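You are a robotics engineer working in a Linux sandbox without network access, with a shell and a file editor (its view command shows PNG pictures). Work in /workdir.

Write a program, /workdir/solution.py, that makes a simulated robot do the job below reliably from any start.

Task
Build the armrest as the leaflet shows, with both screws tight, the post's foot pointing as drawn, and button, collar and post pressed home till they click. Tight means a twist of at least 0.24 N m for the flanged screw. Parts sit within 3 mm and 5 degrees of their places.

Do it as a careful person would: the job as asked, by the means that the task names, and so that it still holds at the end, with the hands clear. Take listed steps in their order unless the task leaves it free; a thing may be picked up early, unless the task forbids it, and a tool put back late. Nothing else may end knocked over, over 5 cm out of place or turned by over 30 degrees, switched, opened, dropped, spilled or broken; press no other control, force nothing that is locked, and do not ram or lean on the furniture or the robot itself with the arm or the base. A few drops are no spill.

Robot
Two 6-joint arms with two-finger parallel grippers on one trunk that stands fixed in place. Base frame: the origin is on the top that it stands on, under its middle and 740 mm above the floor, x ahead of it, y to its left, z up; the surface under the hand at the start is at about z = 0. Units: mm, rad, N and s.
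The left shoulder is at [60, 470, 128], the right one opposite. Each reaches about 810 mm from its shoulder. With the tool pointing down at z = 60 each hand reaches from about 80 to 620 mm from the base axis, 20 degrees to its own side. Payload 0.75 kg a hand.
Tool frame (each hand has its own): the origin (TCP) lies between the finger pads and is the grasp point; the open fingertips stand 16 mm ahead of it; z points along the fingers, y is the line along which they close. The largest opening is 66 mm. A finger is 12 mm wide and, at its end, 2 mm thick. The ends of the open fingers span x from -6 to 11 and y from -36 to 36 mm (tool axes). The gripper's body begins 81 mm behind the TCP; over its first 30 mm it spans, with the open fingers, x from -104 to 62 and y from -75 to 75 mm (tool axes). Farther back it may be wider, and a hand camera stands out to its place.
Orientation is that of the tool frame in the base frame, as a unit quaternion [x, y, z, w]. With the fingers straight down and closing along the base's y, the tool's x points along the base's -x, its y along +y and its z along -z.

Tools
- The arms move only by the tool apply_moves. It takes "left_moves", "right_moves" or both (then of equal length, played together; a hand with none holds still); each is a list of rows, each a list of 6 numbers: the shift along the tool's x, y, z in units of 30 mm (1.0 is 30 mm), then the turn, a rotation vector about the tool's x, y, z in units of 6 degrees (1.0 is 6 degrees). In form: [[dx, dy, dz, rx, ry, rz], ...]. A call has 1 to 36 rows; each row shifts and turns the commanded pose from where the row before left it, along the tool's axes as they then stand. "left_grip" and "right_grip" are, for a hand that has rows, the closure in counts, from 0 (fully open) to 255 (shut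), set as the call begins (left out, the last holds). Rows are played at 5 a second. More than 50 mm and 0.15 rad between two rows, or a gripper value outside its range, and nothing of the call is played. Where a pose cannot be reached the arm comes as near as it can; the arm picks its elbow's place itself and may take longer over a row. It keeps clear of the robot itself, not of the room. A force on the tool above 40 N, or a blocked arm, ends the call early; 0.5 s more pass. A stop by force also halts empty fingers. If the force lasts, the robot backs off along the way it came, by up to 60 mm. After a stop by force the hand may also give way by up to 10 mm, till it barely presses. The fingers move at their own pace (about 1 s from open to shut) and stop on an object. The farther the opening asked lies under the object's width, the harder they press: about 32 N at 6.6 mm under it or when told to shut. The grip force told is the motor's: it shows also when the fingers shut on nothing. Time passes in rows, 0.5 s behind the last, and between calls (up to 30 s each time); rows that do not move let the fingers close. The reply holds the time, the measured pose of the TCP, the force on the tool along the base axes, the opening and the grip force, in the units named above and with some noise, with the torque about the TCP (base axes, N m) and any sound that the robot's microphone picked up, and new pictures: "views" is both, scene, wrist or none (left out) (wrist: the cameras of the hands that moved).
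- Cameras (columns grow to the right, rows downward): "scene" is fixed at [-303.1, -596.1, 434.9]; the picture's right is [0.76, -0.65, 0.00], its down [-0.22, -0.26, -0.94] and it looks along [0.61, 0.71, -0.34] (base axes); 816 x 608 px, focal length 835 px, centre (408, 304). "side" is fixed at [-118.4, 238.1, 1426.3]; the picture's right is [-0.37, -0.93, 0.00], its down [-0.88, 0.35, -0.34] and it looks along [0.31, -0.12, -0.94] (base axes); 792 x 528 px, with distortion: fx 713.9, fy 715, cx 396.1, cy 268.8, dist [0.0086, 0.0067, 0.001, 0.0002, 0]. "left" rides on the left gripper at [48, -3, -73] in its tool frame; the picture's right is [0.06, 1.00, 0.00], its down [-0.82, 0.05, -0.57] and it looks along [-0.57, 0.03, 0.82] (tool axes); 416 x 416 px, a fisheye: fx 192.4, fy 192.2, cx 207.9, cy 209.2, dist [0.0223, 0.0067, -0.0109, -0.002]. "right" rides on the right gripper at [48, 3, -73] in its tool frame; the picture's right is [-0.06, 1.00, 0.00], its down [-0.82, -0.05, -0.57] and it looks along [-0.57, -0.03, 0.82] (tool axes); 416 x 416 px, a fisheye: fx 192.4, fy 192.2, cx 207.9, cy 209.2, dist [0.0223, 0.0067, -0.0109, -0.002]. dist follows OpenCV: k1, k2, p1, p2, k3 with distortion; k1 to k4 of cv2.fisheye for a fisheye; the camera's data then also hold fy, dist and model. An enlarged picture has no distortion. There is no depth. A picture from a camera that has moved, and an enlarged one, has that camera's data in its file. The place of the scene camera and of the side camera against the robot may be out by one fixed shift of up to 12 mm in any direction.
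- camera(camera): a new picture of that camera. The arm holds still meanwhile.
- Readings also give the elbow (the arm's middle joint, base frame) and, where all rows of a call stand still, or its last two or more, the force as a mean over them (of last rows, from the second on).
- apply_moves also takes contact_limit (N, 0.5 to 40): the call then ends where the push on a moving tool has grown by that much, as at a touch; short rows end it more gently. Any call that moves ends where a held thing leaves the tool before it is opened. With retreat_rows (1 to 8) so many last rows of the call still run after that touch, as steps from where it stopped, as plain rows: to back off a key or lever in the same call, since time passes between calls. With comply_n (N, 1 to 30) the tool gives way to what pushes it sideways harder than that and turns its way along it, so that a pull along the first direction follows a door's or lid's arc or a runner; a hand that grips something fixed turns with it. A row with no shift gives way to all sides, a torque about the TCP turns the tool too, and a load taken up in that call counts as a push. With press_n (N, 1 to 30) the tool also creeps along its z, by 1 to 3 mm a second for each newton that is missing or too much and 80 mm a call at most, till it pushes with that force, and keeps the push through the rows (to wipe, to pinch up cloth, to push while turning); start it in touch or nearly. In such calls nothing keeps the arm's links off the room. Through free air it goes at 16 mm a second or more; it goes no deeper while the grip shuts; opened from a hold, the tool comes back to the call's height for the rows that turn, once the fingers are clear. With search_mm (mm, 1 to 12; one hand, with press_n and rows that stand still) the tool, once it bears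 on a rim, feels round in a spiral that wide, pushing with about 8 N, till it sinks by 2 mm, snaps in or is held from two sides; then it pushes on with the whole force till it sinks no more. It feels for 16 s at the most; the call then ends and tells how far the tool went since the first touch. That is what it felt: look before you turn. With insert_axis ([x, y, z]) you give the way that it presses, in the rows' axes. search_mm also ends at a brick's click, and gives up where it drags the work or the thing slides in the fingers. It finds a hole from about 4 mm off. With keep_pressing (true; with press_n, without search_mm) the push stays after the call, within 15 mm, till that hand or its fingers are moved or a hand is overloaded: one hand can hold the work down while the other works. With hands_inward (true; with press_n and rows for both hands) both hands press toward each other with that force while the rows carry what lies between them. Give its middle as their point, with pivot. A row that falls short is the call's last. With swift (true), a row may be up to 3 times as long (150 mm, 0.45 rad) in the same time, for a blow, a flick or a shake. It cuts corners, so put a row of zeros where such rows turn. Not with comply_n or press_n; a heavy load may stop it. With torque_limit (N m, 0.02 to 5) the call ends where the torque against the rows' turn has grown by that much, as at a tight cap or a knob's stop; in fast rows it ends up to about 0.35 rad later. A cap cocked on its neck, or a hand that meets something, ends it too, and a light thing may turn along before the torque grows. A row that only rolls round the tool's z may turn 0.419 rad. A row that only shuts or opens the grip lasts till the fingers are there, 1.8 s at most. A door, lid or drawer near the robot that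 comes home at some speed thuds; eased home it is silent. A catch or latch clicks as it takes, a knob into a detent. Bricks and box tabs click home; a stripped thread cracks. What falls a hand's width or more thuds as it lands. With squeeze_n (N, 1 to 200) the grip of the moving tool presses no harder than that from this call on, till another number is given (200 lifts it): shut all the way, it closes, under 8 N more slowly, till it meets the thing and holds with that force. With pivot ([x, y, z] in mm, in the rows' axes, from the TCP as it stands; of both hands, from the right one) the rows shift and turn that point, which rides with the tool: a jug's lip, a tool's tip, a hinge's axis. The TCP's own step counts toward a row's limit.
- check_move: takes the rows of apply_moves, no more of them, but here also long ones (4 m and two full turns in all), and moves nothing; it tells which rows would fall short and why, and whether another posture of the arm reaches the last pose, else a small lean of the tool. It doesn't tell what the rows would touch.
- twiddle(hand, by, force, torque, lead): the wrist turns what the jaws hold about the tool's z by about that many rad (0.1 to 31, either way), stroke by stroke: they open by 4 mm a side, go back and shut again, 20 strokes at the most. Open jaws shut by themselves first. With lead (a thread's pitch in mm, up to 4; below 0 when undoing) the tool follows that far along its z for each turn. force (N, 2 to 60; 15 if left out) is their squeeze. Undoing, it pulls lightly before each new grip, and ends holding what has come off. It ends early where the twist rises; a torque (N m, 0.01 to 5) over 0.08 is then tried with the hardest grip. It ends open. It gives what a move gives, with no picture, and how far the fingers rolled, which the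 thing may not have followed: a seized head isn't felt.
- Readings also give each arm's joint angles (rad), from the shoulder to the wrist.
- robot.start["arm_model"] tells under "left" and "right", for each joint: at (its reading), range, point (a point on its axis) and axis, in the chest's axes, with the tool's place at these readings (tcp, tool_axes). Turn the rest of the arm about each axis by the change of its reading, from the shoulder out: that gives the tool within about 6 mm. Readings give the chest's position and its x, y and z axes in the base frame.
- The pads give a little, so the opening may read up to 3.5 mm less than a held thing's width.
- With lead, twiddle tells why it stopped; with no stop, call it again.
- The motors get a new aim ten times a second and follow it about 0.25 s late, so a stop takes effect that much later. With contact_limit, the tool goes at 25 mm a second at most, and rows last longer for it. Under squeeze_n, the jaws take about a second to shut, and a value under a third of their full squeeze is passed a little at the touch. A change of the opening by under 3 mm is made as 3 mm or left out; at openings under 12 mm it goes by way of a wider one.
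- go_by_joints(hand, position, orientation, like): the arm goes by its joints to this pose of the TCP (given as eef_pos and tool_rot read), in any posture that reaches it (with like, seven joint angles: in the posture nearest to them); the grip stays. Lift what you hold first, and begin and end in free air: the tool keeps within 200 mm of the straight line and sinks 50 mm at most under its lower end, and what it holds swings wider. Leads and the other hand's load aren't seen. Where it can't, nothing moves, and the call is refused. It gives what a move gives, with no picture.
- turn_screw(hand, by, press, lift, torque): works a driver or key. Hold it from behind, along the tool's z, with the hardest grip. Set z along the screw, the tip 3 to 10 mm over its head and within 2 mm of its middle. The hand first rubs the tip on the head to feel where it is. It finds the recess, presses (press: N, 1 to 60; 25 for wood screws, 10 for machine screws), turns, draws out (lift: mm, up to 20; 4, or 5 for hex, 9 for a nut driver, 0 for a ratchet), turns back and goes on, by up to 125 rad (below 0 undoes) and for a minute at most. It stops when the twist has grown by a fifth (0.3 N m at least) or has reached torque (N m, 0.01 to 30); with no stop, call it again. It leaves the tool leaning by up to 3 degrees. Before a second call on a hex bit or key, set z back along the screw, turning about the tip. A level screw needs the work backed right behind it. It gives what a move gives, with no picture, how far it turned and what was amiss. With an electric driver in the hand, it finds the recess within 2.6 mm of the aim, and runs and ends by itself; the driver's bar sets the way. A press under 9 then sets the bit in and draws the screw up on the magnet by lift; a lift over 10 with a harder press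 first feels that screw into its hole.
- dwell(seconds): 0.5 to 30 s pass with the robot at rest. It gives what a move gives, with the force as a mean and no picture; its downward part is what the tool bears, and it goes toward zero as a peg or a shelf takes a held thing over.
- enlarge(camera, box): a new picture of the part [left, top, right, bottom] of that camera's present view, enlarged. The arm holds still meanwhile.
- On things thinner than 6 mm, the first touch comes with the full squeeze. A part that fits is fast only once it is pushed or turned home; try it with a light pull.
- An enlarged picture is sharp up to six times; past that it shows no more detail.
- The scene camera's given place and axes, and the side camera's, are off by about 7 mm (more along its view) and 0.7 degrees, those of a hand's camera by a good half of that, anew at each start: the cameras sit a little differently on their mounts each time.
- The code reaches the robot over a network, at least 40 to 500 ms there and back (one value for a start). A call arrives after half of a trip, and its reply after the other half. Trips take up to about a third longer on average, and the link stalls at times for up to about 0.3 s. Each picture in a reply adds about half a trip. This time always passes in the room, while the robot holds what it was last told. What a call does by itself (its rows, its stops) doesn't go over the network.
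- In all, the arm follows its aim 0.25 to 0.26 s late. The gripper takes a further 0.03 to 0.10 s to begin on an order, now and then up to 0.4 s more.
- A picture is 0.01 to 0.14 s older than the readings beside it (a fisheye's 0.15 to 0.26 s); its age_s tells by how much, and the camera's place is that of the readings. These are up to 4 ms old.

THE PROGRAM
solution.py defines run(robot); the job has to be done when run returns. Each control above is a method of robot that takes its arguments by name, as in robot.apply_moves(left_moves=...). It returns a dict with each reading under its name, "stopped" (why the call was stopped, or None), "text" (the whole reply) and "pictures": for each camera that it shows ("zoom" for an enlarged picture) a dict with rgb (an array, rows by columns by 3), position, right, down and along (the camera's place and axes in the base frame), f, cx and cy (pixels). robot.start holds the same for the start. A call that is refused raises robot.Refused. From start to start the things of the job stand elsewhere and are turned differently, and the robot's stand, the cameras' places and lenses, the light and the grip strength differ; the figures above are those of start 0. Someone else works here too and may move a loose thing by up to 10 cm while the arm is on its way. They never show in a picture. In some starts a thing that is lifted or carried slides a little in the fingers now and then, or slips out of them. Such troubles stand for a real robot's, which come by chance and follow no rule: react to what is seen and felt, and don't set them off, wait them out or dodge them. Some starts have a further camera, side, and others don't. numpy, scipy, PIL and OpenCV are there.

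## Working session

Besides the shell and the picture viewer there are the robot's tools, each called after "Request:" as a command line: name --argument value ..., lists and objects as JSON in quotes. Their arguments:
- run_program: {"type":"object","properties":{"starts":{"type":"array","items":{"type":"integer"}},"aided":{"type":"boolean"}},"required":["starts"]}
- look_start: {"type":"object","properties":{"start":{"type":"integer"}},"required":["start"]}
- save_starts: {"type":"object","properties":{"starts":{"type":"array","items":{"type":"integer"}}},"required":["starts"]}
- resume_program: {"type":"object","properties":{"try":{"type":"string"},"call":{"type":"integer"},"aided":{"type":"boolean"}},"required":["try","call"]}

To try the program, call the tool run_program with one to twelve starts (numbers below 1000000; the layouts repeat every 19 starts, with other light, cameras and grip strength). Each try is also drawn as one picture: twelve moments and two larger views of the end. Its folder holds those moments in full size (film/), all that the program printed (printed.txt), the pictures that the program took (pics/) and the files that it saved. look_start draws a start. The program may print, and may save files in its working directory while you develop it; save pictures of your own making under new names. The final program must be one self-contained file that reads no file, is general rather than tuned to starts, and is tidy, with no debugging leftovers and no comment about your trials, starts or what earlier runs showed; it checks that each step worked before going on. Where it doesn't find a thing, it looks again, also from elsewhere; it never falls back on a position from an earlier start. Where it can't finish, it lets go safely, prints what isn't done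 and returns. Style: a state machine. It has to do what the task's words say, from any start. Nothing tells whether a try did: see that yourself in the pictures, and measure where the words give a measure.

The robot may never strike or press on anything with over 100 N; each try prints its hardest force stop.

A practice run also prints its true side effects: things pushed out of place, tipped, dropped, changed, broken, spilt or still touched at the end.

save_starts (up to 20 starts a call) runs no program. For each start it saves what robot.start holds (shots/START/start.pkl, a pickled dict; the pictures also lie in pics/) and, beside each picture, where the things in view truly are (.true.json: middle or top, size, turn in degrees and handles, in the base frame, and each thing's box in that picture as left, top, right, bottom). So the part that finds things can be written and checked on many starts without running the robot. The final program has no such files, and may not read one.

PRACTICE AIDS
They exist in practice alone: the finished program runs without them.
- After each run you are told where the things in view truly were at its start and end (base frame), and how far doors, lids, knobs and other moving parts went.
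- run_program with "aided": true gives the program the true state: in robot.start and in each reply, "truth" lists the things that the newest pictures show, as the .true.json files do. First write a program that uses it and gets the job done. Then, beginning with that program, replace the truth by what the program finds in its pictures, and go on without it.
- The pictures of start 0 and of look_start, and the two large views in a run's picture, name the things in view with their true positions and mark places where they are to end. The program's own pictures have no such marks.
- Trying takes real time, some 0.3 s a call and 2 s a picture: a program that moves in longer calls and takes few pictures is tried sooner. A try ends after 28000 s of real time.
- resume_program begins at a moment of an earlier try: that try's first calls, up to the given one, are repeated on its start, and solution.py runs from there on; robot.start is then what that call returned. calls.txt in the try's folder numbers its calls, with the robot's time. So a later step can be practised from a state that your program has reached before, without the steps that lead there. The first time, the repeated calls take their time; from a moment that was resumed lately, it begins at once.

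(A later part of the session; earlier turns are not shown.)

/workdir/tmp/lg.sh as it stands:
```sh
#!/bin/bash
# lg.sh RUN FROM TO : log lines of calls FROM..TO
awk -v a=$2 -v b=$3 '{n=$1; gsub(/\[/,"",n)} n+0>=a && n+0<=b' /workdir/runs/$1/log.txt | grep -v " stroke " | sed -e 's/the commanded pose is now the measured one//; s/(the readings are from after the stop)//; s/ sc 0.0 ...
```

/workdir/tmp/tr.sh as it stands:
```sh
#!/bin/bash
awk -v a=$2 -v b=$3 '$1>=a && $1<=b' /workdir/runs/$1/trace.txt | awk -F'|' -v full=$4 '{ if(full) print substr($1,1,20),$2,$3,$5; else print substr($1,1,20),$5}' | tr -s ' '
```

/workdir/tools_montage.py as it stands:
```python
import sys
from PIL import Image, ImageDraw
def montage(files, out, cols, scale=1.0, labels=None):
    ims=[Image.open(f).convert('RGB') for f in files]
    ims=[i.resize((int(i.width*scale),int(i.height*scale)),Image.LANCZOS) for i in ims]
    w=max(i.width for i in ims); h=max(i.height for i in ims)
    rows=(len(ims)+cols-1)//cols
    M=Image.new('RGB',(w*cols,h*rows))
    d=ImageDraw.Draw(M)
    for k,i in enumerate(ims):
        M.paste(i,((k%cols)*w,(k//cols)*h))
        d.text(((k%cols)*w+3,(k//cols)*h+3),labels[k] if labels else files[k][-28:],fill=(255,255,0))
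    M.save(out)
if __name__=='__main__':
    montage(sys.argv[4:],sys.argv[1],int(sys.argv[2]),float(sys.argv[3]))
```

```bash
cd /workdir; tmp/lg.sh 053_start44 173 520 170 | grep -v " jig \| turn " | head -80
```

```text
173 212s key l 0.06 -37.80
173 212s refit l sleeve sh 0.73 n 824 moved [0.68 0.04 -0.04 -0.03 -0.05 -0.29] p [392.5 -18.7 91.9] tilt 0 ERR [0.88 -0.08 -0.06] yaw -90 tilt 0 z 42.0 #29
173 212s state  INSERT
173 212s pick r screw 20 2.20 1.18 34
178 224s inspect r screw sh 0.94 n 146 sc 1.92 moved [0.0 -0.5 -0.1 -1.4 1.0 -2.0] p [257.0 -258.6 7.9] tilt 1 ERR [0.15 0.22 -1.15] yaw 17 tilt 0 z 0.0 #30
180 228s at grasp r [0.72 0.62 -0.12] [0.3 0.8 3.2]
182 230s closed r 18.50 33.20 20
183 232s leave r 0.02 0.78 28
188 236s refit r pad sh 0.75 n 116 moved [-0.20 -0.14 -0.01 0.01 0.00 -0.03] p [391.6 -18.9 44.0] tilt 0 ERR [0.0 -0.2 13.0] yaw -90 tilt 0 z 12.0 #31
188 236s hold r screw sh 0.97 n 109 moved [0.01 0.07 0.82 0.27 -0.88 0.01] p [389.9 -103.3 84.1] tilt 1 ERR [0.23 0.32 0.09] yaw -34 tilt 0 z 75.0 #32
193 240s refit r pad sh 0.76 n 23 moved [0.61 0.11 0.00 -0.00 0.00 0.10] p [392.2 -18.8 44.0] tilt 0 ERR [0.6 -0.1 13.0] yaw -90 tilt 0 z 12.0 #33
193 240s hold r screw sh 0.97 n 110 moved [-0.03 0.02 0.28 -0.77 -0.26 0.00] p [393.2 -104.5 61.1] tilt 1 ERR [0.54 0.12 0.11] yaw -34 tilt 1 z 52.0 #34
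195 244s felt r -0.61 [1.2 0.3 13.8]
203 251s lowered r -0.65 [-2.1 -0.2 1.2] [0.0 -0.1 -4.7]
208 255s confirm r screw sh 0.96 n 147 moved [-0.5 0.7 3.3 0.3 -0.3 -0.0] p [391.0 -103.2 55.6] tilt 0 ERR [-0.69 1.45 1.63] yaw -35 tilt 0 z 45.0 #35
208 255s gleam  2.67
208 TROUBLE INSERT Trouble: the screw is not down in its place ['step', 'do_insert', 'mount', 'set_in', 'confirm']
210 257s pick r screw 20 10.46 2.41 34
214 265s inspect r screw sh 0.33 n 53 sc 0.33 moved [-1.1 -2.7 1.9 -0.3 -0.6 -6.7] p [389.9 -105.9 57.5] tilt 1 ERR [-1.8 -1.3 3.5] yaw -35 tilt 0 z 45.0 #36
226 276s examine r [332.0 -310.0 10.0] 2.00  #37
230 280s examine r [422.2 -227.3 10.0] 1.25 but2:1.13 spr1:0.62 ERR [203.4 -118.1 51.7] yaw -132 tilt 0 z 0.0 #38
234 285s examine r [422.2 -227.3 10.0] 1.25 but2:0.63 but2:0.52 spr1:0.31 ERR [203.4 -118.1 51.7] yaw -132 tilt 0 z 0.0 #39
238 292s examine r [422.2 -227.3 10.0] 1.25 col0:0.50 but2:0.45 scr0:0.42 spr1:0.40 ERR [-76.0 -187.4 1.5] yaw -34 tilt 0 z 0.0 #40
242 300s examine r [461.2 -276.1 10.0] 1.79 but2:0.97 but1:0.64 ERR [220.2 -112.4 14.9] yaw -132 tilt 0 z 0.0 #41
246 305s examine r [461.2 -276.1 10.0] 1.79 but2:0.51 but1:0.34 ERR [220.2 -112.4 14.9] yaw -132 tilt 0 z 0.0 #42
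250 311s examine r [431.0 -320.8 10.0] 2.00 scr0:0.74 spr1:0.74 col1:0.61 scr1:0.51 ERR [66.1 -224.5 -46.1] yaw -35 tilt 0 z 45.0 #43
254 316s examine r [431.0 -320.8 10.0] 2.00 spr1:0.66 spr0:0.60 scr0:0.55 col1:0.45 ERR [-90.9 -140.1 -7.7] yaw -151 tilt 0 z 0.0 #44
258 324s examine r [431.0 -320.8 10.0] 2.00 spr0:0.45 spr1:0.44 scr0:0.42 col1:0.30 ERR [-79.1 -142.0 0.6] yaw -151 tilt 0 z 0.0 #45
262 329s examine r [381.2 -146.6 10.0] 2.13 but2:0.74 ERR [142.6 -5.8 14.7] yaw -132 tilt 0 z 0.0 #46
266 335s examine r [381.2 -146.6 10.0] 2.13 but2:0.68 ERR [142.6 -5.8 14.7] yaw -132 tilt 0 z 0.0 #47
270 341s examine r [381.2 -146.6 10.0] 2.13 but2:0.73 but2:0.69 but1:0.34 ERR [134.3 -3.9 14.2] yaw -132 tilt 0 z 0.0 #48
274 346s examine r [292.3 -96.3 10.0] 2.32  #49
278 350s examine r [338.3 -146.4 10.0] 1.75 but2:1.35 ERR [129.1 -5.5 14.5] yaw -132 tilt 0 z 0.0 #50
282 355s examine r [338.3 -146.4 10.0] 1.75 but2:1.05 but2:1.05 ERR [129.1 -5.5 14.5] yaw -132 tilt 0 z 0.0 #51
286 362s examine r [341.1 -94.8 10.0] 1.06 but2:0.79 ERR [99.2 36.2 2.7] yaw -132 tilt 0 z 0.0 #52
290 367s examine r [341.1 -94.8 10.0] 1.06 but2:0.53 ERR [99.2 36.2 2.7] yaw -132 tilt 0 z 0.0 #53
294 375s examine r [693.5 -438.8 10.0] 1.00 col0:0.86 col2:0.83 spr1:0.81 but2:0.68 ERR [203.2 -409.7 -1.5] yaw -34 tilt 0 z 0.0 #54
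298 381s examine r [693.5 -438.8 10.0] 1.00 col0:0.82 spr1:0.78 scr0:0.78 col2:0.73 ERR [203.2 -409.7 -1.5] yaw -34 tilt 0 z 0.0 #55
302 389s examine r [693.5 -438.8 10.0] 1.00 col2:0.96 col2:0.94 scr1:0.82 spr1:0.80 ERR [188.9 -408.7 4.9] yaw -34 tilt 0 z 0.0 #56
324 422s examine r [701.9 -463.7 10.0] 1.00 col3:1.36 but0:0.97 but2:0.95 col2:0.92 ERR [188.4 -389.4 23.7] yaw -34 tilt 0 z 0.0 #57
328 428s examine r [701.9 -463.7 10.0] 1.00 col3:0.99 but0:0.95 but2:0.82 scr0:0.79 ERR [188.4 -389.4 23.7] yaw -34 tilt 0 z 0.0 #58
332 436s examine r [701.9 -463.7 10.0] 1.00 col3:1.03 col2:1.03 but0:0.97 but2:0.94 ERR [188.4 -389.4 23.7] yaw -34 tilt 0 z 0.0 #59
336 446s examine r [459.6 -339.7 10.0] 1.11 scr0:0.99 spr1:0.69 scr1:0.68 scr2:0.64 ERR [69.9 -225.9 -45.7] yaw -35 tilt 0 z 45.0 #60
340 451s examine r [459.6 -339.7 10.0] 1.11 scr0:0.60 spr1:0.58 scr1:0.49 scr2:0.44 ERR [69.9 -225.9 -45.7] yaw -35 tilt 0 z 45.0 #61
344 457s examine r [459.6 -339.7 10.0] 1.11 scr0:0.45 spr1:0.39 scr1:0.33 scr2:0.29 ERR [69.9 -225.9 -45.7] yaw -35 tilt 0 z 45.0 #62
349 471s examine l [397.2 158.5 10.0] 0.89 but0:0.88 but2:0.74 but1:0.53 ERR [142.6 264.4 11.7] yaw -132 tilt 0 z 0.0 #63
353 476s examine l [397.2 158.5 10.0] 0.89 but0:0.79 but2:0.70 but2:0.51 but1:0.46 ERR [142.6 264.4 11.7] yaw -132 tilt 0 z 0.0 #64
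357 482s examine l [397.2 158.5 10.0] 0.89 but0:0.75 but2:0.67 but2:0.66 but2:0.47 ERR [142.6 264.4 11.7] yaw -132 tilt 0 z 0.0 #65
361 490s examine l [393.4 108.3 10.0] 2.00 but0:0.97 but2:0.71 but1:0.55 ERR [134.7 254.8 0.2] yaw -132 tilt 0 z 0.0 #66
365 495s examine l [393.4 108.3 10.0] 2.00 but0:0.68 but2:0.55 but1:0.45 ERR [134.7 254.8 0.2] yaw -132 tilt 0 z 0.0 #67
369 502s examine l [393.4 108.3 10.0] 2.00 but0:0.66 but2:0.51 but1:0.42 ERR [134.7 254.8 0.2] yaw -132 tilt 0 z 0.0 #68
373 511s examine l [361.2 157.4 10.0] 2.00 but0:0.88 but2:0.73 but1:0.57 ERR [133.4 263.2 12.7] yaw -132 tilt 0 z 0.0 #69
377 516s examine l [361.2 157.4 10.0] 2.00 but2:0.79 but0:0.76 but2:0.60 but1:0.47 ERR [129.6 254.0 13.6] yaw -132 tilt 0 z 0.0 #70
381 522s examine l [361.2 157.4 10.0] 2.00 but0:0.66 but2:0.59 but2:0.50 but2:0.39 ERR [133.4 263.2 12.7] yaw -132 tilt 0 z 0.0 #71
385 531s examine l [329.4 188.7 10.0] 2.33  #72
389 539s examine l [255.1 142.7 10.0] 2.00  #73
393 548s examine l [266.5 30.7 10.0] 1.42  #74
397 556s examine l [403.3 131.7 10.0] 1.04 but0:0.89 but2:0.75 but1:0.48 ERR [143.4 255.0 -0.8] yaw -132 tilt 0 z 0.0 #75
401 561s examine l [403.3 131.7 10.0] 1.04 but0:0.78 but2:0.60 but1:0.38 ERR [143.4 255.0 -0.8] yaw -132 tilt 0 z 0.0 #76
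405 568s examine l [403.3 131.7 10.0] 1.04 but0:0.75 but2:0.52 but1:0.32 ERR [143.4 255.0 -0.8] yaw -132 tilt 0 z 0.0 #77
431 608s examine l [650.8 440.1 10.0] 1.00 spr0:0.70 spr1:0.49 ERR [146.1 631.8 0.0] yaw -151 tilt 0 z 0.0 #78
435 611s examine l [650.8 440.1 10.0] 1.00 spr0:0.68 spr1:0.45 ERR [146.1 631.8 0.0] yaw -151 tilt 0 z 0.0 #79
439 618s examine l [650.8 440.1 10.0] 1.00 spr0:0.59 spr1:0.39 ERR [146.1 631.8 0.0] yaw -151 tilt 0 z 0.0 #80
443 628s examine l [677.0 460.1 10.0] 4.00 spr1:0.56 ERR [154.1 625.7 -8.1] yaw -151 tilt 0 z 0.0 #81
448 645s examine r [89.8 -346.6 10.0] 1.00  #82
453 662s examine l [291.9 18.5 10.0] 0.99 but2:0.50 ERR [19.5 160.2 2.7] yaw -132 tilt 0 z 0.0 #83
457 672s examine l [441.4 59.9 10.0] 0.98  #84
462 688s examine r [440.7 -91.2 10.0] 1.21  #85
467 711s examine l [351.1 211.7 10.0] 0.89 scr1:0.48 ERR [-81.3 284.1 -25.2] yaw -35 tilt 0 z 45.0 #86
471 721s examine l [337.2 52.5 10.0] 0.90 but2:0.99 ERR [104.5 208.6 14.9] yaw -132 tilt 0 z 0.0 #87
475 727s examine l [337.2 52.5 10.0] 0.90 but2:0.61 ERR [104.5 208.6 14.9] yaw -132 tilt 0 z 0.0 #88
479 733s examine l [337.2 52.5 10.0] 0.90 but2:0.70 but2:0.64 ERR [104.5 208.6 14.9] yaw -132 tilt 0 z 0.0 #89
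479 733s pick r post 20 24.65 1.44 34
484 743s inspect r post sh 0.97 n 677 sc 1.45 moved [0.12 -0.08 -0.05 -0.68 1.03 -0.25] p [446.8 -256.5 40.7] tilt 91 ERR [-0.13 1.06 -0.35] yaw -139 tilt 91 z 0.0 #90
491 750s at grasp r [0.30 0.30 0.86] [-0.3 -0.2 -3.8]
493 752s closed r 19.80 33.10 20
498 759s hold r post sh 0.96 n 606 moved [0.3 -0.5 -3.2 -0.2 4.0 -1.0] p [543.6 -421.8 39.0] tilt 84 ERR [-0.52 -0.36 1.97] yaw 7 tilt 83 z 3.0 #91
502 763s put r post [-1.38 0.03 1.12] [-0.9 0.7 5.8]
```

```bash
cd /workdir; tmp/lg.sh 053_start43 626 860 170 | grep -v " jig \| turn " | head -70
```

```text
626 897s large  screwdriver sh 0.91 n 843 sc 1.66 moved  p [327.2 -333.1 13.9] tilt 90 ERR [-2.6 -3.5 0.9] yaw -12 tilt 79 z -12.0 #77
626 897s state  SPRING
626 897s pick r spring 11 10.34 1.88 25
630 905s inspect r spring sh 0.85 n 105 sc 1.79 moved [0.02 0.18 0.47 1.35 -0.85 1.05] p [255.7 94.7 13.2] tilt 2 ERR [-0.10 0.53 0.16] yaw 65 tilt 0 z 0.0 #78
635 912s at grasp r [-0.26 -0.38 0.35] [-3.5 -11.0 -0.1]
637 914s closed r 9.20 32.80 11
638 915s leave r 10.04 1.02 19
643 921s refit r sleeve sh 0.80 n 396 moved [-1.06 0.27 -0.07 -0.02 0.00 -0.70] p [394.9 -13.0 91.8] tilt 0 ERR [-0.20 0.46 -0.17] yaw -91 tilt 0 z 42.0 #79
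643 921s hold r spring sh 0.96 n 53 moved [0.1 -0.5 -1.1 9.3 -0.4 0.0] p [395.3 -66.0 105.1] tilt 10 ERR [0.13 -0.55 -1.93] yaw 83 tilt 1 z 93.0 #80
643 TROUBLE SPRING Trouble: the spring has shifted too far in the fingers ['step', 'do_spring', 'mount', 'set_in', 'enter', 'study']
649 929s hold r spring sh 0.84 n 47 moved [-0.1 -0.3 -0.4 3.1 -1.3 -0.1] p [255.7 92.8 36.5] tilt 13 ERR [-0.16 -0.38 -1.46] yaw 65 tilt 1 z 25.0 #81
651 933s put r spring [-0.48 -1.76 0.26] [1.1 3.3 9.3]
666 953s examine l [255.1 90.8 10.0] 2.00 spr0:1.70 spr1:1.20 ERR [0.41 1.03 -0.23] yaw 64 tilt 0 z 0.0 #82
666 953s pick r spring 11 6.23 2.85 25
671 965s inspect r spring sh 0.77 n 92 sc 1.58 moved [-0.7 -1.0 -0.1 1.6 -2.9 -0.2] p [255.6 92.2 12.7] tilt 1 ERR [-0.28 0.06 -0.34] yaw 64 tilt 0 z 0.0 #83
680 975s at grasp r [-0.36 0.48 0.53] [-2.7 -7.4 -0.4]
682 977s closed r 9.60 32.90 11
683 979s leave r 10.00 1.05 19
689 992s refit r sleeve sh 0.89 n 422 moved [0.29 0.05 0.03 0.06 0.08 -0.17] p [395.2 -13.0 91.9] tilt 0 ERR [0.09 0.51 -0.14] yaw -91 tilt 0 z 42.0 #84
689 992s hold r spring sh 0.80 n 28 moved [-0.1 0.0 -0.0 1.2 2.5 0.1] p [394.3 -65.0 105.2] tilt 2 ERR [0.11 0.48 -0.76] yaw 115 tilt 1 z 93.0 #85
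692 996s refit r sleeve sh 0.78 n 84 moved [-0.16 0.01 -0.03 -0.00 -0.02 0.08] p [395.0 -13.0 91.8] tilt 0 ERR [-0.07 0.52 -0.18] yaw -91 tilt 0 z 42.0 #86
692 996s hold r spring sh 0.92 n 36 moved [-0.3 0.8 -0.2 3.2 0.9 0.1] p [394.1 -65.2 83.2] tilt 4 ERR [-0.07 1.33 -1.79] yaw 115 tilt 2 z 71.0 #87
696 1000s lowered r -1.05 [-4.2 -4.0 0.5] [-1.0 0.2 -11.0]
701 1004s confirm r spring sh 0.95 n 72 moved [0.4 0.6 3.6 -3.9 -0.8 0.0] p [394.8 -65.3 67.4] tilt 4 ERR [0.5 0.1 3.4] yaw 118 tilt 0 z 51.0 #88
701 1004s gleam  2.59
701 TROUBLE SPRING Trouble: the spring is not down in its place ['step', 'do_spring', 'mount', 'set_in', 'confirm']
703 1006s pick r spring 11 16.07 3.73 25
707 1016s inspect r spring sh 0.83 n 53 sc 0.83 moved [-0.1 -0.2 -4.3 5.0 1.0 0.0] p [394.7 -65.5 63.0] tilt 1 ERR [0.45 -0.04 -0.96] yaw 118 tilt 0 z 51.0 #89
713 1024s at grasp r [0.23 -0.64 0.16] [0.5 -0.5 2.4]
715 1025s closed r 18.20 33.20 11
729 1040s examine r [659.4 -161.6 10.0] 1.00 col0:1.06 col1:0.91 col2:0.91 spr1:0.90 ERR [136.5 -3.0 0.7] yaw 66 tilt 0 z 0.0 #90
733 1045s examine r [659.4 -161.6 10.0] 1.00 col2:1.18 col0:1.14 col0:1.03 col1:0.89 ERR [133.3 -13.7 10.0] yaw 66 tilt 0 z 0.0 #91
737 1053s examine r [659.4 -161.6 10.0] 1.00 col2:1.10 col0:1.10 col2:1.08 col0:1.06 ERR [133.3 -13.7 10.0] yaw 66 tilt 0 z 0.0 #92
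741 1060s examine r [584.1 -272.2 10.0] 1.32  #93
745 1064s examine r [706.6 -415.3 10.0] 2.00 col2:0.95 spr1:0.71 col0:0.68 spr0:0.61 ERR [177.3 -297.7 10.7] yaw 66 tilt 0 z 0.0 #94
749 1070s examine r [706.6 -415.3 10.0] 2.00 col2:0.79 col0:0.67 spr1:0.65 col0:0.63 ERR [177.3 -297.7 10.7] yaw 66 tilt 0 z 0.0 #95
753 1078s examine r [706.6 -415.3 10.0] 2.00 col2:1.02 col2:0.99 col3:0.73 spr1:0.67 ERR [179.1 -301.2 -0.1] yaw 66 tilt 0 z 0.0 #96
757 1085s examine r [703.9 -449.8 10.0] 3.00 col3:1.27 but0:1.01 but2:0.88 but1:0.86 ERR [182.3 -272.8 20.2] yaw 66 tilt 0 z 0.0 #97
761 1090s examine r [703.9 -449.8 10.0] 3.00 but0:1.00 col3:0.89 but0:0.82 but1:0.80 ERR [409.8 -530.5 -0.2] yaw -114 tilt 0 z 0.0 #98
765 1098s examine r [686.9 -175.5 10.0] 2.00 col2:0.96 spr1:0.89 col0:0.89 col3:0.83 ERR [158.3 -13.2 11.3] yaw 66 tilt 0 z 0.0 #99
769 1104s examine r [686.9 -175.5 10.0] 2.00 col0:0.91 col2:0.88 spr1:0.84 col0:0.84 ERR [164.8 -3.6 4.8] yaw 66 tilt 0 z 0.0 #100
773 1112s examine r [686.9 -175.5 10.0] 2.00 col0:0.98 col0:0.97 col2:0.90 col2:0.90 ERR [164.8 -3.6 4.8] yaw 66 tilt 0 z 0.0 #101
777 1120s examine r [637.3 -178.4 10.0] 1.92 col0:1.18 col1:1.06 spr1:1.04 col2:0.96 ERR [106.9 -4.5 -0.5] yaw 66 tilt 0 z 0.0 #102
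781 1126s examine r [637.3 -178.4 10.0] 1.92 col0:1.14 col1:1.07 col2:0.96 spr1:0.95 ERR [106.9 -4.5 -0.5] yaw 66 tilt 0 z 0.0 #103
785 1134s examine r [637.3 -178.4 10.0] 1.92 col0:1.08 col1:1.03 col2:1.00 col0:0.98 ERR [106.9 -4.5 -0.5] yaw 66 tilt 0 z 0.0 #104
789 1142s examine r [539.1 -287.4 10.0] 1.95  #105
793 1146s examine r [501.6 -206.8 10.0] 1.06 spr1:1.16 ERR [70.9 -124.3 -8.8] yaw 119 tilt 0 z 51.0 #106
797 1152s examine r [501.6 -206.8 10.0] 1.06 spr1:0.84 ERR [70.9 -124.3 -8.8] yaw 119 tilt 0 z 51.0 #107
801 1158s examine r [501.6 -206.8 10.0] 1.06 spr1:0.56 ERR [70.9 -124.3 -8.8] yaw 119 tilt 0 z 51.0 #108
805 1165s examine r [395.7 -140.7 10.0] 1.52  #109
827 1193s examine r [301.5 -306.5 10.0] 2.84  #110
831 1200s examine r [471.0 -246.7 10.0] 1.07 but2:0.73 ERR [172.9 -289.9 14.2] yaw -114 tilt 0 z 0.0 #111
835 1204s examine r [471.0 -246.7 10.0] 1.07 but2:0.43 ERR [172.9 -289.9 14.2] yaw -114 tilt 0 z 0.0 #112
839 1212s examine r [704.2 -158.5 10.0] 1.00 col0:0.98 col2:0.91 spr1:0.89 col3:0.81 ERR [149.3 7.2 0.7] yaw 66 tilt 0 z 0.0 #113
843 1218s examine r [704.2 -158.5 10.0] 1.00 col0:0.92 col2:0.86 col2:0.85 spr1:0.85 ERR [149.3 7.2 0.7] yaw 66 tilt 0 z 0.0 #114
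847 1225s examine r [704.2 -158.5 10.0] 1.00 col0:1.04 col0:0.92 col2:0.90 col1:0.89 ERR [187.0 0.3 0.2] yaw 66 tilt 0 z 0.0 #115
851 1233s examine r [597.2 -175.4 10.0] 1.00 col0:1.35 spr1:1.08 col1:1.04 col3:0.96 ERR [82.2 -5.9 -1.4] yaw 66 tilt 0 z 0.0 #116
855 1239s examine r [597.2 -175.4 10.0] 1.00 col0:1.36 col2:1.21 col0:1.20 col1:1.11 ERR [82.2 -5.9 -1.4] yaw 66 tilt 0 z 0.0 #117
859 1249s examine r [464.0 -113.7 10.0] 1.00  #118
```

```bash
cd /workdir; tmp/lg.sh 053_start39 354 1500 150 | grep -v " jig \| turn " | sed -e 's/ moved \[[^]]*\]//' | awk 'NR<62 || NR%6==0' | head -100
```

```text
354 450s confirm l screw sh 0.95 n 151 p [392.4 120.5 52.6] tilt 2 ERR [-0.09 -0.38 -1.41] yaw 174 tilt 0 z
354 450s gleam  4.22
354 450s refit l screw sh 0.85 n 139 p [392.4 120.8 52.7] tilt 0 ERR [-0.03 -0.15 -1.27] yaw 174 tilt 0 z 4
354 450s state  RUN_DOWN
360 458s refit r screw sh 0.97 n 150 p [393.6 -48.7 52.8] tilt 0 ERR [-0.05 0.42 -1.19] yaw -89 tilt 0 z 45.0 
390 524s refit r screw sh 0.98 n 153 p [394.3 -47.7 50.6] tilt 0 ERR [-0.32 0.38 -0.42] yaw 81 tilt 0 z 42.0 #
409 551s refit r screw sh 0.95 n 149 p [394.1 -48.1 50.0] tilt 0 ERR [-0.56 0.95 -0.95] yaw -17 tilt 0 z 42.
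435 612s refit r screw sh 0.94 n 149 p [393.7 -47.8 47.6] tilt 0 ERR [0.10 0.24 -0.37] yaw -173 tilt 0 z 40.0
446 636s refit r screw sh 0.94 n 147 p [393.9 -47.8 47.0] tilt 0 ERR [0.22 0.31 -1.00] yaw -11 tilt 0 z 39.0 #
457 655s refit r screw sh 0.82 n 44 p [393.8 -47.8 46.6] tilt 0 ERR [0.12 0.26 -0.45] yaw -108 tilt 0 z 39.
  [469 apply_moves] stopped in row 6 (right hand): the held thing left the tool;  None
475 687s refit r screw sh 0.91 n 55 p [394.5 -47.9 46.4] tilt 0 ERR [-0.17 0.20 -0.61] yaw 105 tilt 0 z 39.0
481 694s refit l screw sh 0.93 n 150 p [394.0 121.7 52.7] tilt 0 ERR [-0.47 -0.21 -0.27] yaw 174 tilt 0 z 45.
493 716s refit l screw sh 0.35 n 41 p [391.1 125.3 46.4] tilt 0 ERR [-1.4 1.4 -6.6] yaw 72 tilt 31 z 38.0 #68
509 739s refit l screw sh 0.46 n 47 p [389.7 116.3 46.6] tilt 0 ERR [-2.8 -3.6 -6.4] yaw 86 tilt 31 z 38.0 #69
522 757s refit l screw sh 0.90 n 145 p [394.6 121.9 53.5] tilt 0 ERR [0.16 -0.03 0.55] yaw 118 tilt 0 z 45.0 #
542 800s refit l screw sh 0.90 n 144 p [394.6 121.5 52.2] tilt 0 ERR [0.13 0.61 0.16] yaw 4 tilt 0 z 44.0 #7
542 800s state  TIGHTEN
542 800s pick r screwdriver 33.20 18.50 0.58 47
547 806s inspect r screwdriver sh 0.85 n 715 sc 1.78 p [443.2 -291.5 14.4] tilt 89 ERR [-2.7 -0.5 -0.6] yaw
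549 810s at grasp r [0.54 0.33 0.88] [0.1 0.5 3.3]
551 812s closed r 32.10 32.70 33.20
552 814s turns r 55 -50 3.51
558 822s refit r screw sh 0.95 n 32 p [394.4 -48.3 46.4] tilt 0 ERR [-0.26 0.76 -0.61] yaw 105 tilt 0 z 39.0
558 822s hold r screwdriver sh 0.66 n 300 p [393.7 -52.2 172.5] tilt 2 ERR [-1.9 2.9 1.5] yaw -93 tilt 89 z 68.
561 825s refit r screw sh 0.95 n 43 p [394.5 -48.6 46.4] tilt 0 ERR [-0.13 0.50 -0.61] yaw 105 tilt 0 z 39.0
561 825s hold r screwdriver sh 0.75 n 121 p [394.5 -50.6 160.9] tilt 1 ERR [-1.2 2.4 1.9] yaw -61 tilt 87 z 5
565 830s felt r -3.37 [-0.4 -2.6 10.9]
579 852s refit r screw sh 0.81 n 36 p [393.0 -48.5 46.4] tilt 0 ERR [0.35 -0.44 -0.60] yaw 105 tilt 0 z 39.0 #
579 852s hold r screwdriver sh 0.50 n 65 p [393.9 -52.7 162.5] tilt 2 ERR [-6.8 4.3 -3.5] yaw 88 tilt 86 z 62.0 #
582 855s felt r 6.01 [-0.90 -0.50 1.80]
597 874s refit r screw sh 0.98 n 39 p [392.9 -48.2 46.4] tilt 0 ERR [0.30 -0.08 -0.60] yaw 105 tilt 0 z 39.0 
597 874s hold r screwdriver sh 0.44 n 63 p [397.7 -51.8 162.5] tilt 3 ERR [-0.9 3.3 1.5] yaw 95 tilt 88 z 57.0 #8
607 884s felt r 2.86 [-4.6 -4.5 6.5]
620 902s refit r screw sh 0.33 n 21 p [397.2 -49.3 46.4] tilt 0 ERR [4.5 -1.2 -0.6] yaw 105 tilt 0 z 39.0 #81
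620 902s hold r screwdriver sh 0.45 n 62 p [398.2 -51.5 164.3] tilt 3 ERR [-0.4 12.5 5.3] yaw 107 tilt 91 z 56.0 
629 910s felt r -2.63 [-3.1 -3.4 7.9]
642 929s refit r screw sh 0.39 n 13 p [394.2 -48.3 46.4] tilt 0 ERR [1.51 -0.25 -0.60] yaw 105 tilt 0 z 39.0
642 929s hold r screwdriver sh 0.44 n 45 p [397.6 -54.4 164.0] tilt 3 ERR [-4.1 11.7 1.0] yaw 51 tilt 87 z 59.0 #
646 933s felt r -5.02 [-3.8 -3.5 7.0]
660 951s refit r screw sh 0.60 n 28 p [393.1 -48.7 46.4] tilt 0 ERR [0.47 -0.62 -0.60] yaw 105 tilt 0 z 39.0
660 951s hold r screwdriver sh 0.61 n 72 p [396.3 -53.1 162.6] tilt 1 ERR [-3.3 10.0 -4.4] yaw 69 tilt 87 z 63.0 
665 957s felt r 1.14 [-4.1 -3.4 6.3]
681 977s refit r screw sh 0.59 n 34 p [394.4 -49.4 46.4] tilt 0 ERR [0.77 -0.30 -0.60] yaw 105 tilt 0 z 39.
681 977s hold r screwdriver sh 0.54 n 68 p [396.2 -53.0 163.2] tilt 2 ERR [-3.4 5.1 -4.8] yaw 73 tilt 86 z 64.0 #8
690 986s felt r 5.34 [-3.4 -2.7 4.7]
704 1004s refit r screw sh 0.71 n 35 p [394.4 -49.3 46.4] tilt 0 ERR [0.80 -1.19 -0.60] yaw 105 tilt 0 z 39.
704 1004s hold r screwdriver sh 0.54 n 69 p [395.1 -55.1 163.5] tilt 1 ERR [-1.53 1.96 0.46] yaw 77 tilt 87 z 59.0
714 1014s felt r 1.77 [-1.1 -2.4 7.2]
729 1033s refit r screw sh 0.82 n 40 p [394.5 -48.8 46.4] tilt 0 ERR [0.87 -0.68 -0.60] yaw 105 tilt 0 z 39.0
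729 1033s hold r screwdriver sh 0.53 n 79 p [394.4 -52.2 160.3] tilt 2 ERR [-2.3 2.9 2.3] yaw 73 tilt 87 z 54.0 #
733 1038s felt r -1.67 [-2.7 -3.4 7.5]
746 1055s refit r screw sh 0.84 n 41 p [394.5 -48.8 46.4] tilt 0 ERR [0.83 -0.69 -0.60] yaw 105 tilt 0 z 39.0
746 1055s hold r screwdriver sh 0.52 n 74 p [394.6 -52.6 160.7] tilt 2 ERR [-3.1 2.5 -0.3] yaw 69 tilt 86 z 57.0 
752 1062s felt r 0.66 [-4.6 -4.6 7.0]
767 1081s refit r screw sh 0.98 n 38 p [394.1 -48.4 46.4] tilt 0 ERR [0.50 -0.29 -0.60] yaw 105 tilt 0 z 39.
767 1081s hold r screwdriver sh 0.50 n 62 p [395.3 -51.7 162.8] tilt 2 ERR [-3.3 2.4 -0.2] yaw 66 tilt 85 z 59.0 
773 1088s felt r 2.31 [-4.0 -3.7 6.5]
786 1105s refit r screw sh 0.98 n 45 p [394.4 -48.1 46.4] tilt 0 ERR [-0.20 -0.04 -0.60] yaw 105 tilt 0 z 39
786 1105s hold r screwdriver sh 0.47 n 70 p [397.6 -50.9 162.7] tilt 4 ERR [-1.04 1.15 1.71] yaw 69 tilt 85 z 57.0
791 1111s felt r 1.12 [-4.7 -3.9 6.4]
821 1151s hold r screwdriver sh 0.45 n 53 p [395.1 -48.8 164.4] tilt 2 ERR [-3.5 3.2 0.4] yaw 64 tilt 85 z 60.
859 1198s hold r screwdriver sh 0.42 n 69 p [397.1 -50.6 163.2] tilt 4 ERR [-0.52 0.46 1.20] yaw 73 tilt 85 z 57.0
901 1250s hold r screwdriver sh 0.45 n 62 p [398.5 -52.4 163.1] tilt 3 ERR [-3.2 5.7 3.1] yaw 73 tilt 84 z 55.0 #
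939 1298s hold r screwdriver sh 0.42 n 57 p [398.2 -51.6 162.2] tilt 3 ERR [2.5 11.4 4.2] yaw 82 tilt 89 z 55.0 #
974 1344s hold r screwdriver sh 0.48 n 52 p [395.7 -48.1 163.0] tilt 2 ERR [-1.0 24.0 1.0] yaw -37 tilt 88 z 
1012 1393s hold r screwdriver sh 0.40 n 44 p [397.8 -57.9 161.6] tilt 9 ERR [0.1 22.2 6.6] yaw -74 tilt 89 z 51.
1037 1428s inspect r screwdriver sh 0.79 n 669 sc 1.70 p [450.2 -295.8 12.1] tilt 90 ERR [2.3 -4.8 -0.9] yaw -9 ti
1053 1449s refit r screw sh 1.00 n 35 p [393.7 -48.6 46.4] tilt 0 ERR [0.02 -0.48 -0.60] yaw 105 tilt 0 z 39
1075 1475s refit r screw sh 0.99 n 135 p [394.8 121.1 52.2] tilt 0 ERR [0.28 0.17 0.16] yaw 3 tilt 0 z 44.0 #1
1121 1532s refit r screw sh 0.96 n 132 p [394.6 121.4 51.7] tilt 0 ERR [0.10 -0.52 -0.34] yaw -157 tilt 0 z 4
1164 1587s refit r screw sh 0.99 n 136 p [394.5 121.6 51.2] tilt 0 ERR [0.06 -0.31 0.16] yaw 51 tilt 0 z 43.0
1209 1641s refit r screw sh 0.94 n 134 p [394.5 121.5 50.7] tilt 0 ERR [0.02 -0.39 -0.34] yaw 15 tilt 0 z 43.
1258 1699s refit r screw sh 0.94 n 128 p [394.1 121.8 50.2] tilt 0 ERR [0.65 -0.09 -0.84] yaw 166 tilt 0 z 4
1300 1751s refit r screw sh 0.93 n 126 p [393.8 122.1 49.7] tilt 0 ERR [0.31 0.13 -0.34] yaw 62 tilt 0 z 42.0 
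1350 1811s refit r screw sh 0.97 n 134 p [393.9 121.8 49.2] tilt 0 ERR [0.42 -0.15 -0.84] yaw -75 tilt 0 z 41.
1393 1866s refit r screw sh 0.99 n 139 p [393.5 121.9 48.7] tilt 0 ERR [0.07 -0.05 -0.35] yaw 113 tilt 0 z 4
1435 1918s refit r screw sh 0.99 n 139 p [393.1 121.9 48.2] tilt 0 ERR [0.61 -0.03 -0.85] yaw -75 tilt 0 z 4
```

```bash
cd /workdir; ls runs/053_start39/n07[2-9]* runs/053_start39/n08[0-9]* runs/053_start39/n09[0-9]* | head -30; python tools_montage.py tmp/m.png 4 1.0 runs/053_start39/n076_hold.jpg runs/053_start39/n078_hold.jpg runs/053_start39/n080_hold.jpg runs/053_start39/n082_hold.jpg runs/053_start39/n084_hold.jpg runs/053_start39/n088_hold.jpg runs/053_start39/n092_hold.jpg runs/053_start39/n098_hold.jpg
```

```text
runs/053_start39/n072_inspect.jpg
runs/053_start39/n073_refit.jpg
runs/053_start39/n074_hold.jpg
runs/053_start39/n075_refit.jpg
runs/053_start39/n076_hold.jpg
runs/053_start39/n077_refit.jpg
runs/053_start39/n078_hold.jpg
runs/053_start39/n079_refit.jpg
runs/053_start39/n080_hold.jpg
runs/053_start39/n081_refit.jpg
runs/053_start39/n082_hold.jpg
runs/053_start39/n083_refit.jpg
runs/053_start39/n084_hold.jpg
runs/053_start39/n085_refit.jpg
runs/053_start39/n086_hold.jpg
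runs/053_start39/n087_refit.jpg
runs/053_start39/n088_hold.jpg
runs/053_start39/n089_refit.jpg
runs/053_start39/n090_hold.jpg
runs/053_start39/n091_refit.jpg
runs/053_start39/n092_hold.jpg
runs/053_start39/n093_refit.jpg
runs/053_start39/n094_hold.jpg
runs/053_start39/n095_refit.jpg
runs/053_start39/n096_hold.jpg
runs/053_start39/n097_refit.jpg
runs/053_start39/n098_hold.jpg
runs/053_start39/n099_refit.jpg
```

View /workdir/tmp/m.png

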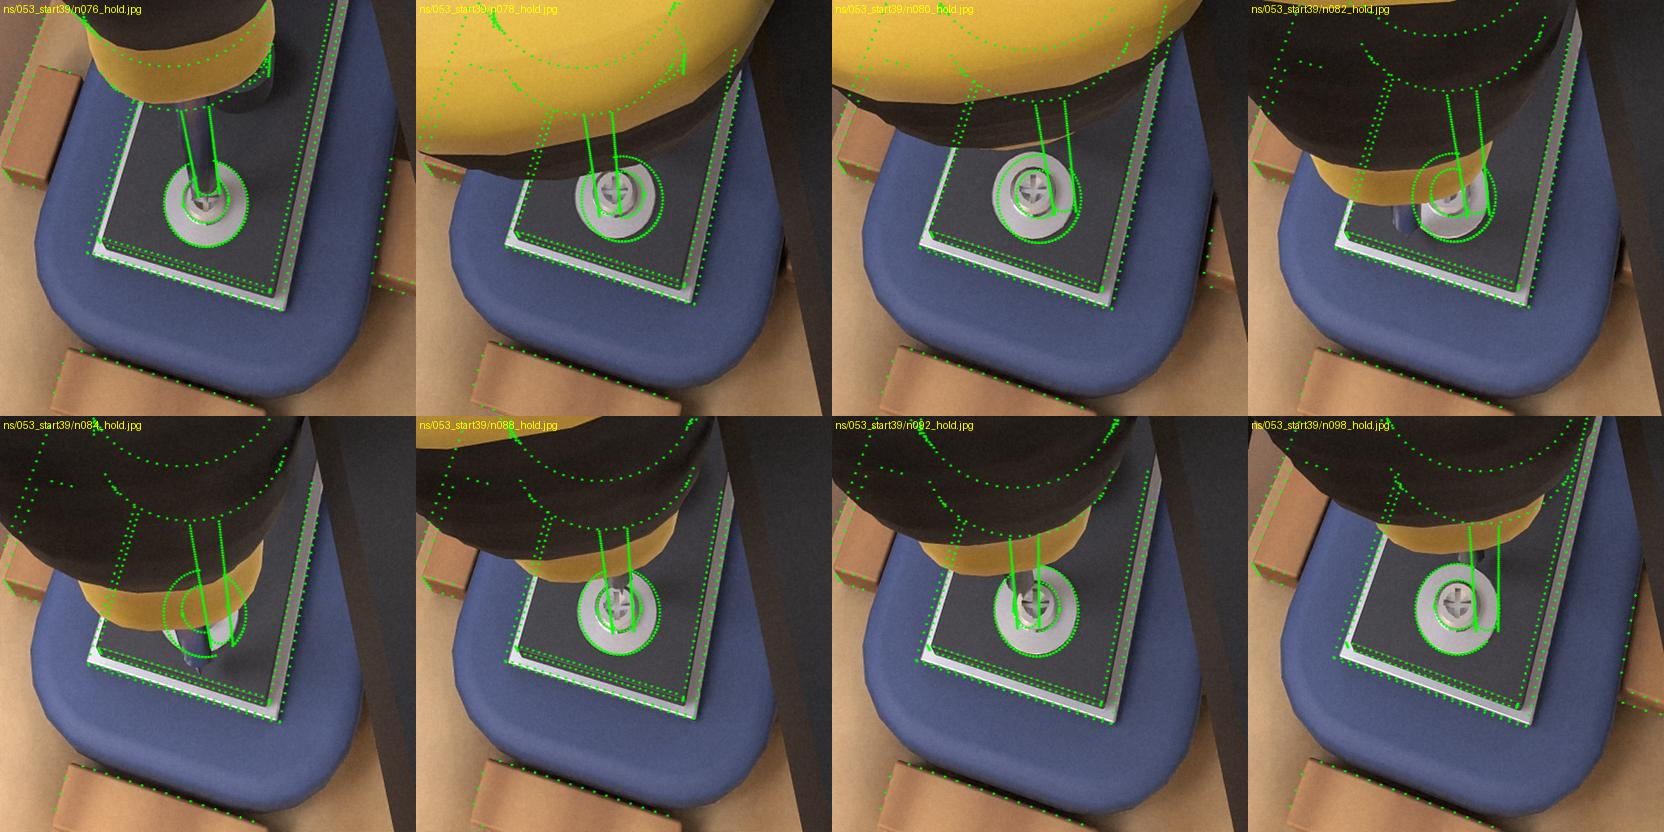

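```bash
cd /workdir; tmp/lg.sh 053_start39 558 600 150 ; for s in 27 31 36 33 40 41 43; do echo == $s; grep " turn \| felt r\|turns" runs/053_start$s/log.txt | awk '/ turns /{printf "\n T "} / felt /{printf " |f%s",$5} / turn /{printf " %s", $(NF-1)}' | tr -d ']' | cut -c1-900; echo; done
```

```text
558 822s jig r 0.91 744 [3.2 1.8 3.0 0.4 -0.2 -0.6]
558 822s refit r screw sh 0.95 n 32 moved [-0.09 -0.44 0.00 -0.00 -0.00 0.00] p [394.4 -48.3 46.4] tilt 0 ERR [-0.26 0.76 -0.61] yaw 105 tilt 0 z 39.0
558 822s hold r screwdriver sh 0.66 n 300 moved [0.03 0.34 -0.39 1.97 0.74 0.17] p [393.7 -52.2 172.5] tilt 2 ERR [-1.9 2.9 1.5] yaw -93 tilt 89 z 68.
561 825s refit r screw sh 0.95 n 43 moved [0.03 -0.70 -0.00 -0.00 -0.00 0.00] p [394.5 -48.6 46.4] tilt 0 ERR [-0.13 0.50 -0.61] yaw 105 tilt 0 z 39.0
561 825s hold r screwdriver sh 0.75 n 121 moved [0.11 -0.50 0.07 0.15 -0.22 -0.00] p [394.5 -50.6 160.9] tilt 1 ERR [-1.2 2.4 1.9] yaw -61 tilt 87 z 5
565 830s felt r -3.37 [-0.4 -2.6 10.9]
566 832s turn r 3 [396.0 -49.7 51.7] [5.1 4.2 12.6] [0.18 -0.09 0.14] 32.10
567 834s turn r 6 [397.5 -51.7 51.2] [5.3 2.9 11.1] [0.01 -0.15 0.35] 32.10
568 836s turn r 9 [396.2 -52.1 50.1] [5.0 2.2 8.0] [0.03 -0.17 0.49] 30.60
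569 838s turn r 12 [393.8 -49.9 49.0] [1.8 2.0 8.3] [0.00 0.04 0.41] 29.60
570 839s turn r 15 [391.7 -51.1 48.7] [-1.4 -5.6 5.6] [-0.12 -0.09 0.33] 27.00
571 841s turn r 18 [390.0 -51.6 47.9] [-0.6 -5.9 7.5] [-0.09 0.02 0.39] 24.30
572 842s turn r 21 [386.8 -51.4 47.0] [-1.0 -4.9 8.8] [-0.09 0.10 0.60] 23.90
579 852s refit r screw sh 0.81 n 36 moved [-1.52 0.06 0.00 0.00 0.00 -0.00] p [393.0 -48.5 46.4] tilt 0 ERR [0.35 -0.44 -0.60] yaw 105 tilt 0 z 39.0 #
579 852s hold r screwdriver sh 0.50 n 65 moved [-0.0 -3.9 -0.1 -2.7 0.3 -0.2] p [393.9 -52.7 162.5] tilt 2 ERR [-6.8 4.3 -3.5] yaw 88 tilt 86 z 62.0 #
582 855s felt r 6.01 [-0.90 -0.50 1.80]
583 857s turn r 3 [394.4 -46.3 50.8] [4.9 0.5 13.0] [-0.05 0.20 0.13] 23.90
584 859s turn r 6 [393.5 -43.4 51.0] [3.3 0.4 10.7] [-0.06 0.26 0.14] 23.90
585 860s turn r 9 [392.3 -42.1 51.0] [2.7 3.0 8.7] [0.15 0.25 0.13] 23.80
586 861s turn r 12 [390.4 -42.3 50.7] [1.6 2.5 7.5] [0.06 0.27 0.15] 23.80
587 863s turn r 15 [386.6 -42.6 50.0] [-0.9 0.0 7.3] [0.30 0.19 0.06] 23.90
588 864s turn r 18 [386.4 -40.3 49.4] [-3.2 -3.4 7.3] [0.37 0.02 0.17] 23.90
589 865s turn r 21 [386.7 -39.4 49.1] [-2.5 -3.2 9.3] [0.48 -0.03 0.17] 23.90
597 874s refit r screw sh 0.98 n 39 moved [-1.57 0.41 0.00 -0.00 -0.00 0.00] p [392.9 -48.2 46.4] tilt 0 ERR [0.30 -0.08 -0.60] yaw 105 tilt 0 z 39.0 
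597 874s hold r screwdriver sh 0.44 n 63 moved [3.2 -3.1 -0.1 -2.1 -2.0 -0.5] p [397.7 -51.8 162.5] tilt 3 ERR [-0.9 3.3 1.5] yaw 95 tilt 88 z 57.0 #8
== 27
 |f0.75
 T  |f-8.44 0.26 0.52 0.48
 T  |f1.47 0.27 0.17 0.28 0.61 0.36 0.36 0.41 |f0.90 0.12 0.18 0.19 0.21 0.20 0.09 0.41 |f6.63 0.13 0.21 0.27 0.13 0.19 0.20 0.20 |f7.69 0.22 0.25 0.27 0.24 0.20 0.22 0.20 |f6.40 0.20 0.23 0.31 0.24 0.20 0.29 0.23
 T  |f3.58 0.17 0.75 |f0.20

== 31
 |f-0.40
 T  |f-7.63 0.11 0.10 0.06 0.19 0.58 0.62
 T  |f-0.47 0.72

== 36

 T  |f-6.40 0.12 0.09 0.06 0.17 0.72
 T  |f-0.68 0.05 0.07 0.10 -0.02 0.08 0.64 0.44 |f1.48 0.19 0.50 0.58

== 33
 |f0.12
 T  |f-3.20 0.13 0.18 0.17 1.15
 T  |f0.81 0.06 0.19 0.42 0.61 0.44 0.36 0.33 |f2.87 0.16 0.55 0.90

== 40
 |f-0.86
 T  |f-4.33 0.12 0.71
 T  |f0.07 0.19 0.16 0.13 0.16 0.75

== 41
 |f-0.17
 T  |f-7.22 0.10 0.14 0.15 0.07 0.09 0.13 0.06 |f-0.44 0.17 0.14 0.16 0.23 0.37 0.68
 T  |f-2.18 0.15 0.19 0.20 0.06 0.11 0.15 0.09 |f3.65 0.37 0.42 0.36 0.10 0.29 0.46 0.78

== 43
 |f0.91
 T  |f-15.04 0.52 0.56
 T  |f-9.97 0.16 0.17 0.10 0.18 0.17 0.43 0.32 |f-3.03 0.07 0.14 0.09 0.11 0.16 0.31 0.36 |f8.06 0.10 0.15 0.09 0.01 0.14 0.11 0.14 |f-1.20 0.22 0.52 0.75
```

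```bash
cd /workdir; grep -il crack runs/05*/log.txt; for s in 43 36 31; do n=$(grep " felt r" runs/053_start$s/log.txt | awk '$5<-6{print $1; exit}'); echo == $s $n; tmp/tr.sh 053_start$s $((n-7)) $((n+4)); tmp/lg.sh 053_start$s $((n-14)) $((n+0)) 200 | grep hold; done
```

```text
== 43 513
506 r 2 settle [397.5 -97.1 73.0] [4.4 1.8 -2.2] -0.11 32.3
507 r 2 settle [398.5 -93.6 68.4] [-1.0 -1.4 9.8] 0.06 32.3
508 r 2 settle [398.2 -99.0 70.4] [4.9 1.9 -1.5] 0.01 32.3
509 r 2 settle [398.5 -92.3 68.1] [-3.7 -1.7 8.9] -0.02 32.3
510 r 2 settle [398.8 -98.2 69.3] [5.2 3.0 -2.8] -0.10 32.3
511 r 2 settle [397.9 -93.0 68.0] [-2.3 -1.4 9.1] 0.08 32.3
512 r 2 settle [398.5 -97.7 69.4] [5.4 3.3 -2.0] -0.09 32.0
513 r 6 lower [398.2 -91.4 68.0] [-3.5 -1.2 15.9] -0.09 32.0
514 r 4 tighten [402.1 -94.2 60.5] [6.4 2.2 19.7] 0.52 32.7
515 r 3 tighten [403.6 -94.9 59.9] [6.5 1.6 14.1] 0.56 32.0
516 r 1 tighten [403.3 -95.4 60.1] [-1.5 -1.1 -3.1] 0.19 32.0
517 r 7 tighten [396.9 -97.5 63.0] [-7.3 -2.6 -0.3] -0.20 32.0
501 746s hold r screwdriver sh 0.67 n 272 moved [0.58 1.19 1.38 1.65 -0.54 -0.11] p [395.0 -97.1 175.9] tilt 1 ERR [-0.3 3.4 4.9] yaw -61 tilt 88 z 69.0 #63
504 749s hold r screwdriver sh 0.65 n 117 moved [0.7 -3.8 10.5 -1.5 -0.2 0.1] p [398.0 -103.5 171.9] tilt 1 ERR [0.7 -0.0 14.9] yaw -62 tilt 87 z 54.0 #65
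== 36 435
429 r 5 tighten [341.2 -46.4 61.2] [2.0 1.2 4.8] 0.19 32.6
430 r 1 tighten [341.2 -46.0 61.3] [2.5 0.2 4.9] 0.16 32.6
432 r 2 settle [341.1 -46.6 61.7] [0.2 -0.9 7.4] -0.04 32.6
433 r 1 settle [340.0 -50.7 60.8] [6.4 3.8 -1.1] 0.14 32.6
434 r 1 settle [340.4 -49.0 60.1] [-2.1 -2.2 2.2] 0.01 32.6
435 r 4 lower [339.0 -44.0 59.3] [-1.9 -1.2 11.0] -0.03 32.2
436 r 4 tighten [340.3 -51.1 52.9] [4.8 2.1 14.7] 0.12 32.2
437 r 3 tighten [340.3 -52.1 53.0] [3.9 3.3 12.5] 0.09 32.2
438 r 3 tighten [340.4 -50.9 52.8] [5.1 4.0 10.3] 0.06 32.2
439 r 3 tighten [339.6 -51.9 52.1] [4.1 3.0 10.1] 0.17 32.2
428 790s hold r screwdriver sh 0.73 n 303 moved [-0.4 0.4 2.3 1.9 0.8 -0.2] p [341.1 -49.4 178.6] tilt 1 ERR [-0.2 2.2 4.6] yaw -80 tilt 88 z 71.0 #53
431 794s hold r screwdriver sh 0.73 n 112 moved [0.33 -0.82 0.38 -0.41 0.30 -0.06] p [340.9 -49.2 163.2] tilt 1 ERR [-0.4 2.4 5.2] yaw -51 tilt 87 z 55.0 #55
== 31 545
540 r 5 tighten [386.4 -93.9 62.0] [2.0 -0.3 6.7] 0.14 32.3
541 r 1 tighten [386.4 -93.6 61.9] [2.5 -0.1 7.0] 0.16 32.3
543 r 2 settle [390.1 -100.6 67.5] [6.7 3.3 -1.8] 0.09 32.3
544 r 2 settle [388.4 -100.0 60.7] [-4.2 -1.7 3.4] -0.06 32.3
545 r 4 lower [388.2 -94.3 60.5] [-4.3 -1.8 13.7] -0.10 32.1
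546 r 4 tighten [388.6 -99.6 54.2] [5.6 2.1 15.4] 0.11 32.1
547 r 3 tighten [388.4 -100.9 54.3] [4.4 1.1 13.9] 0.10 32.1
548 r 3 tighten [389.4 -99.9 54.2] [4.2 2.6 10.8] 0.06 32.1
549 r 3 tighten [390.0 -100.3 54.0] [4.6 2.9 7.8] 0.19 32.1
539 940s hold r screwdriver sh 0.78 n 268 moved [-0.4 1.1 2.9 2.0 0.5 -0.1] p [385.6 -97.2 180.6] tilt 2 ERR [-0.5 1.7 4.6] yaw -75 tilt 88 z 73.0 #70
542 944s hold r screwdriver sh 0.70 n 110 moved [0.70 -1.13 0.98 -0.80 -0.24 -0.11] p [386.7 -97.5 164.4] tilt 1 ERR [-0.5 2.4 6.4] yaw -58 tilt 87 z 55.0 #72
```

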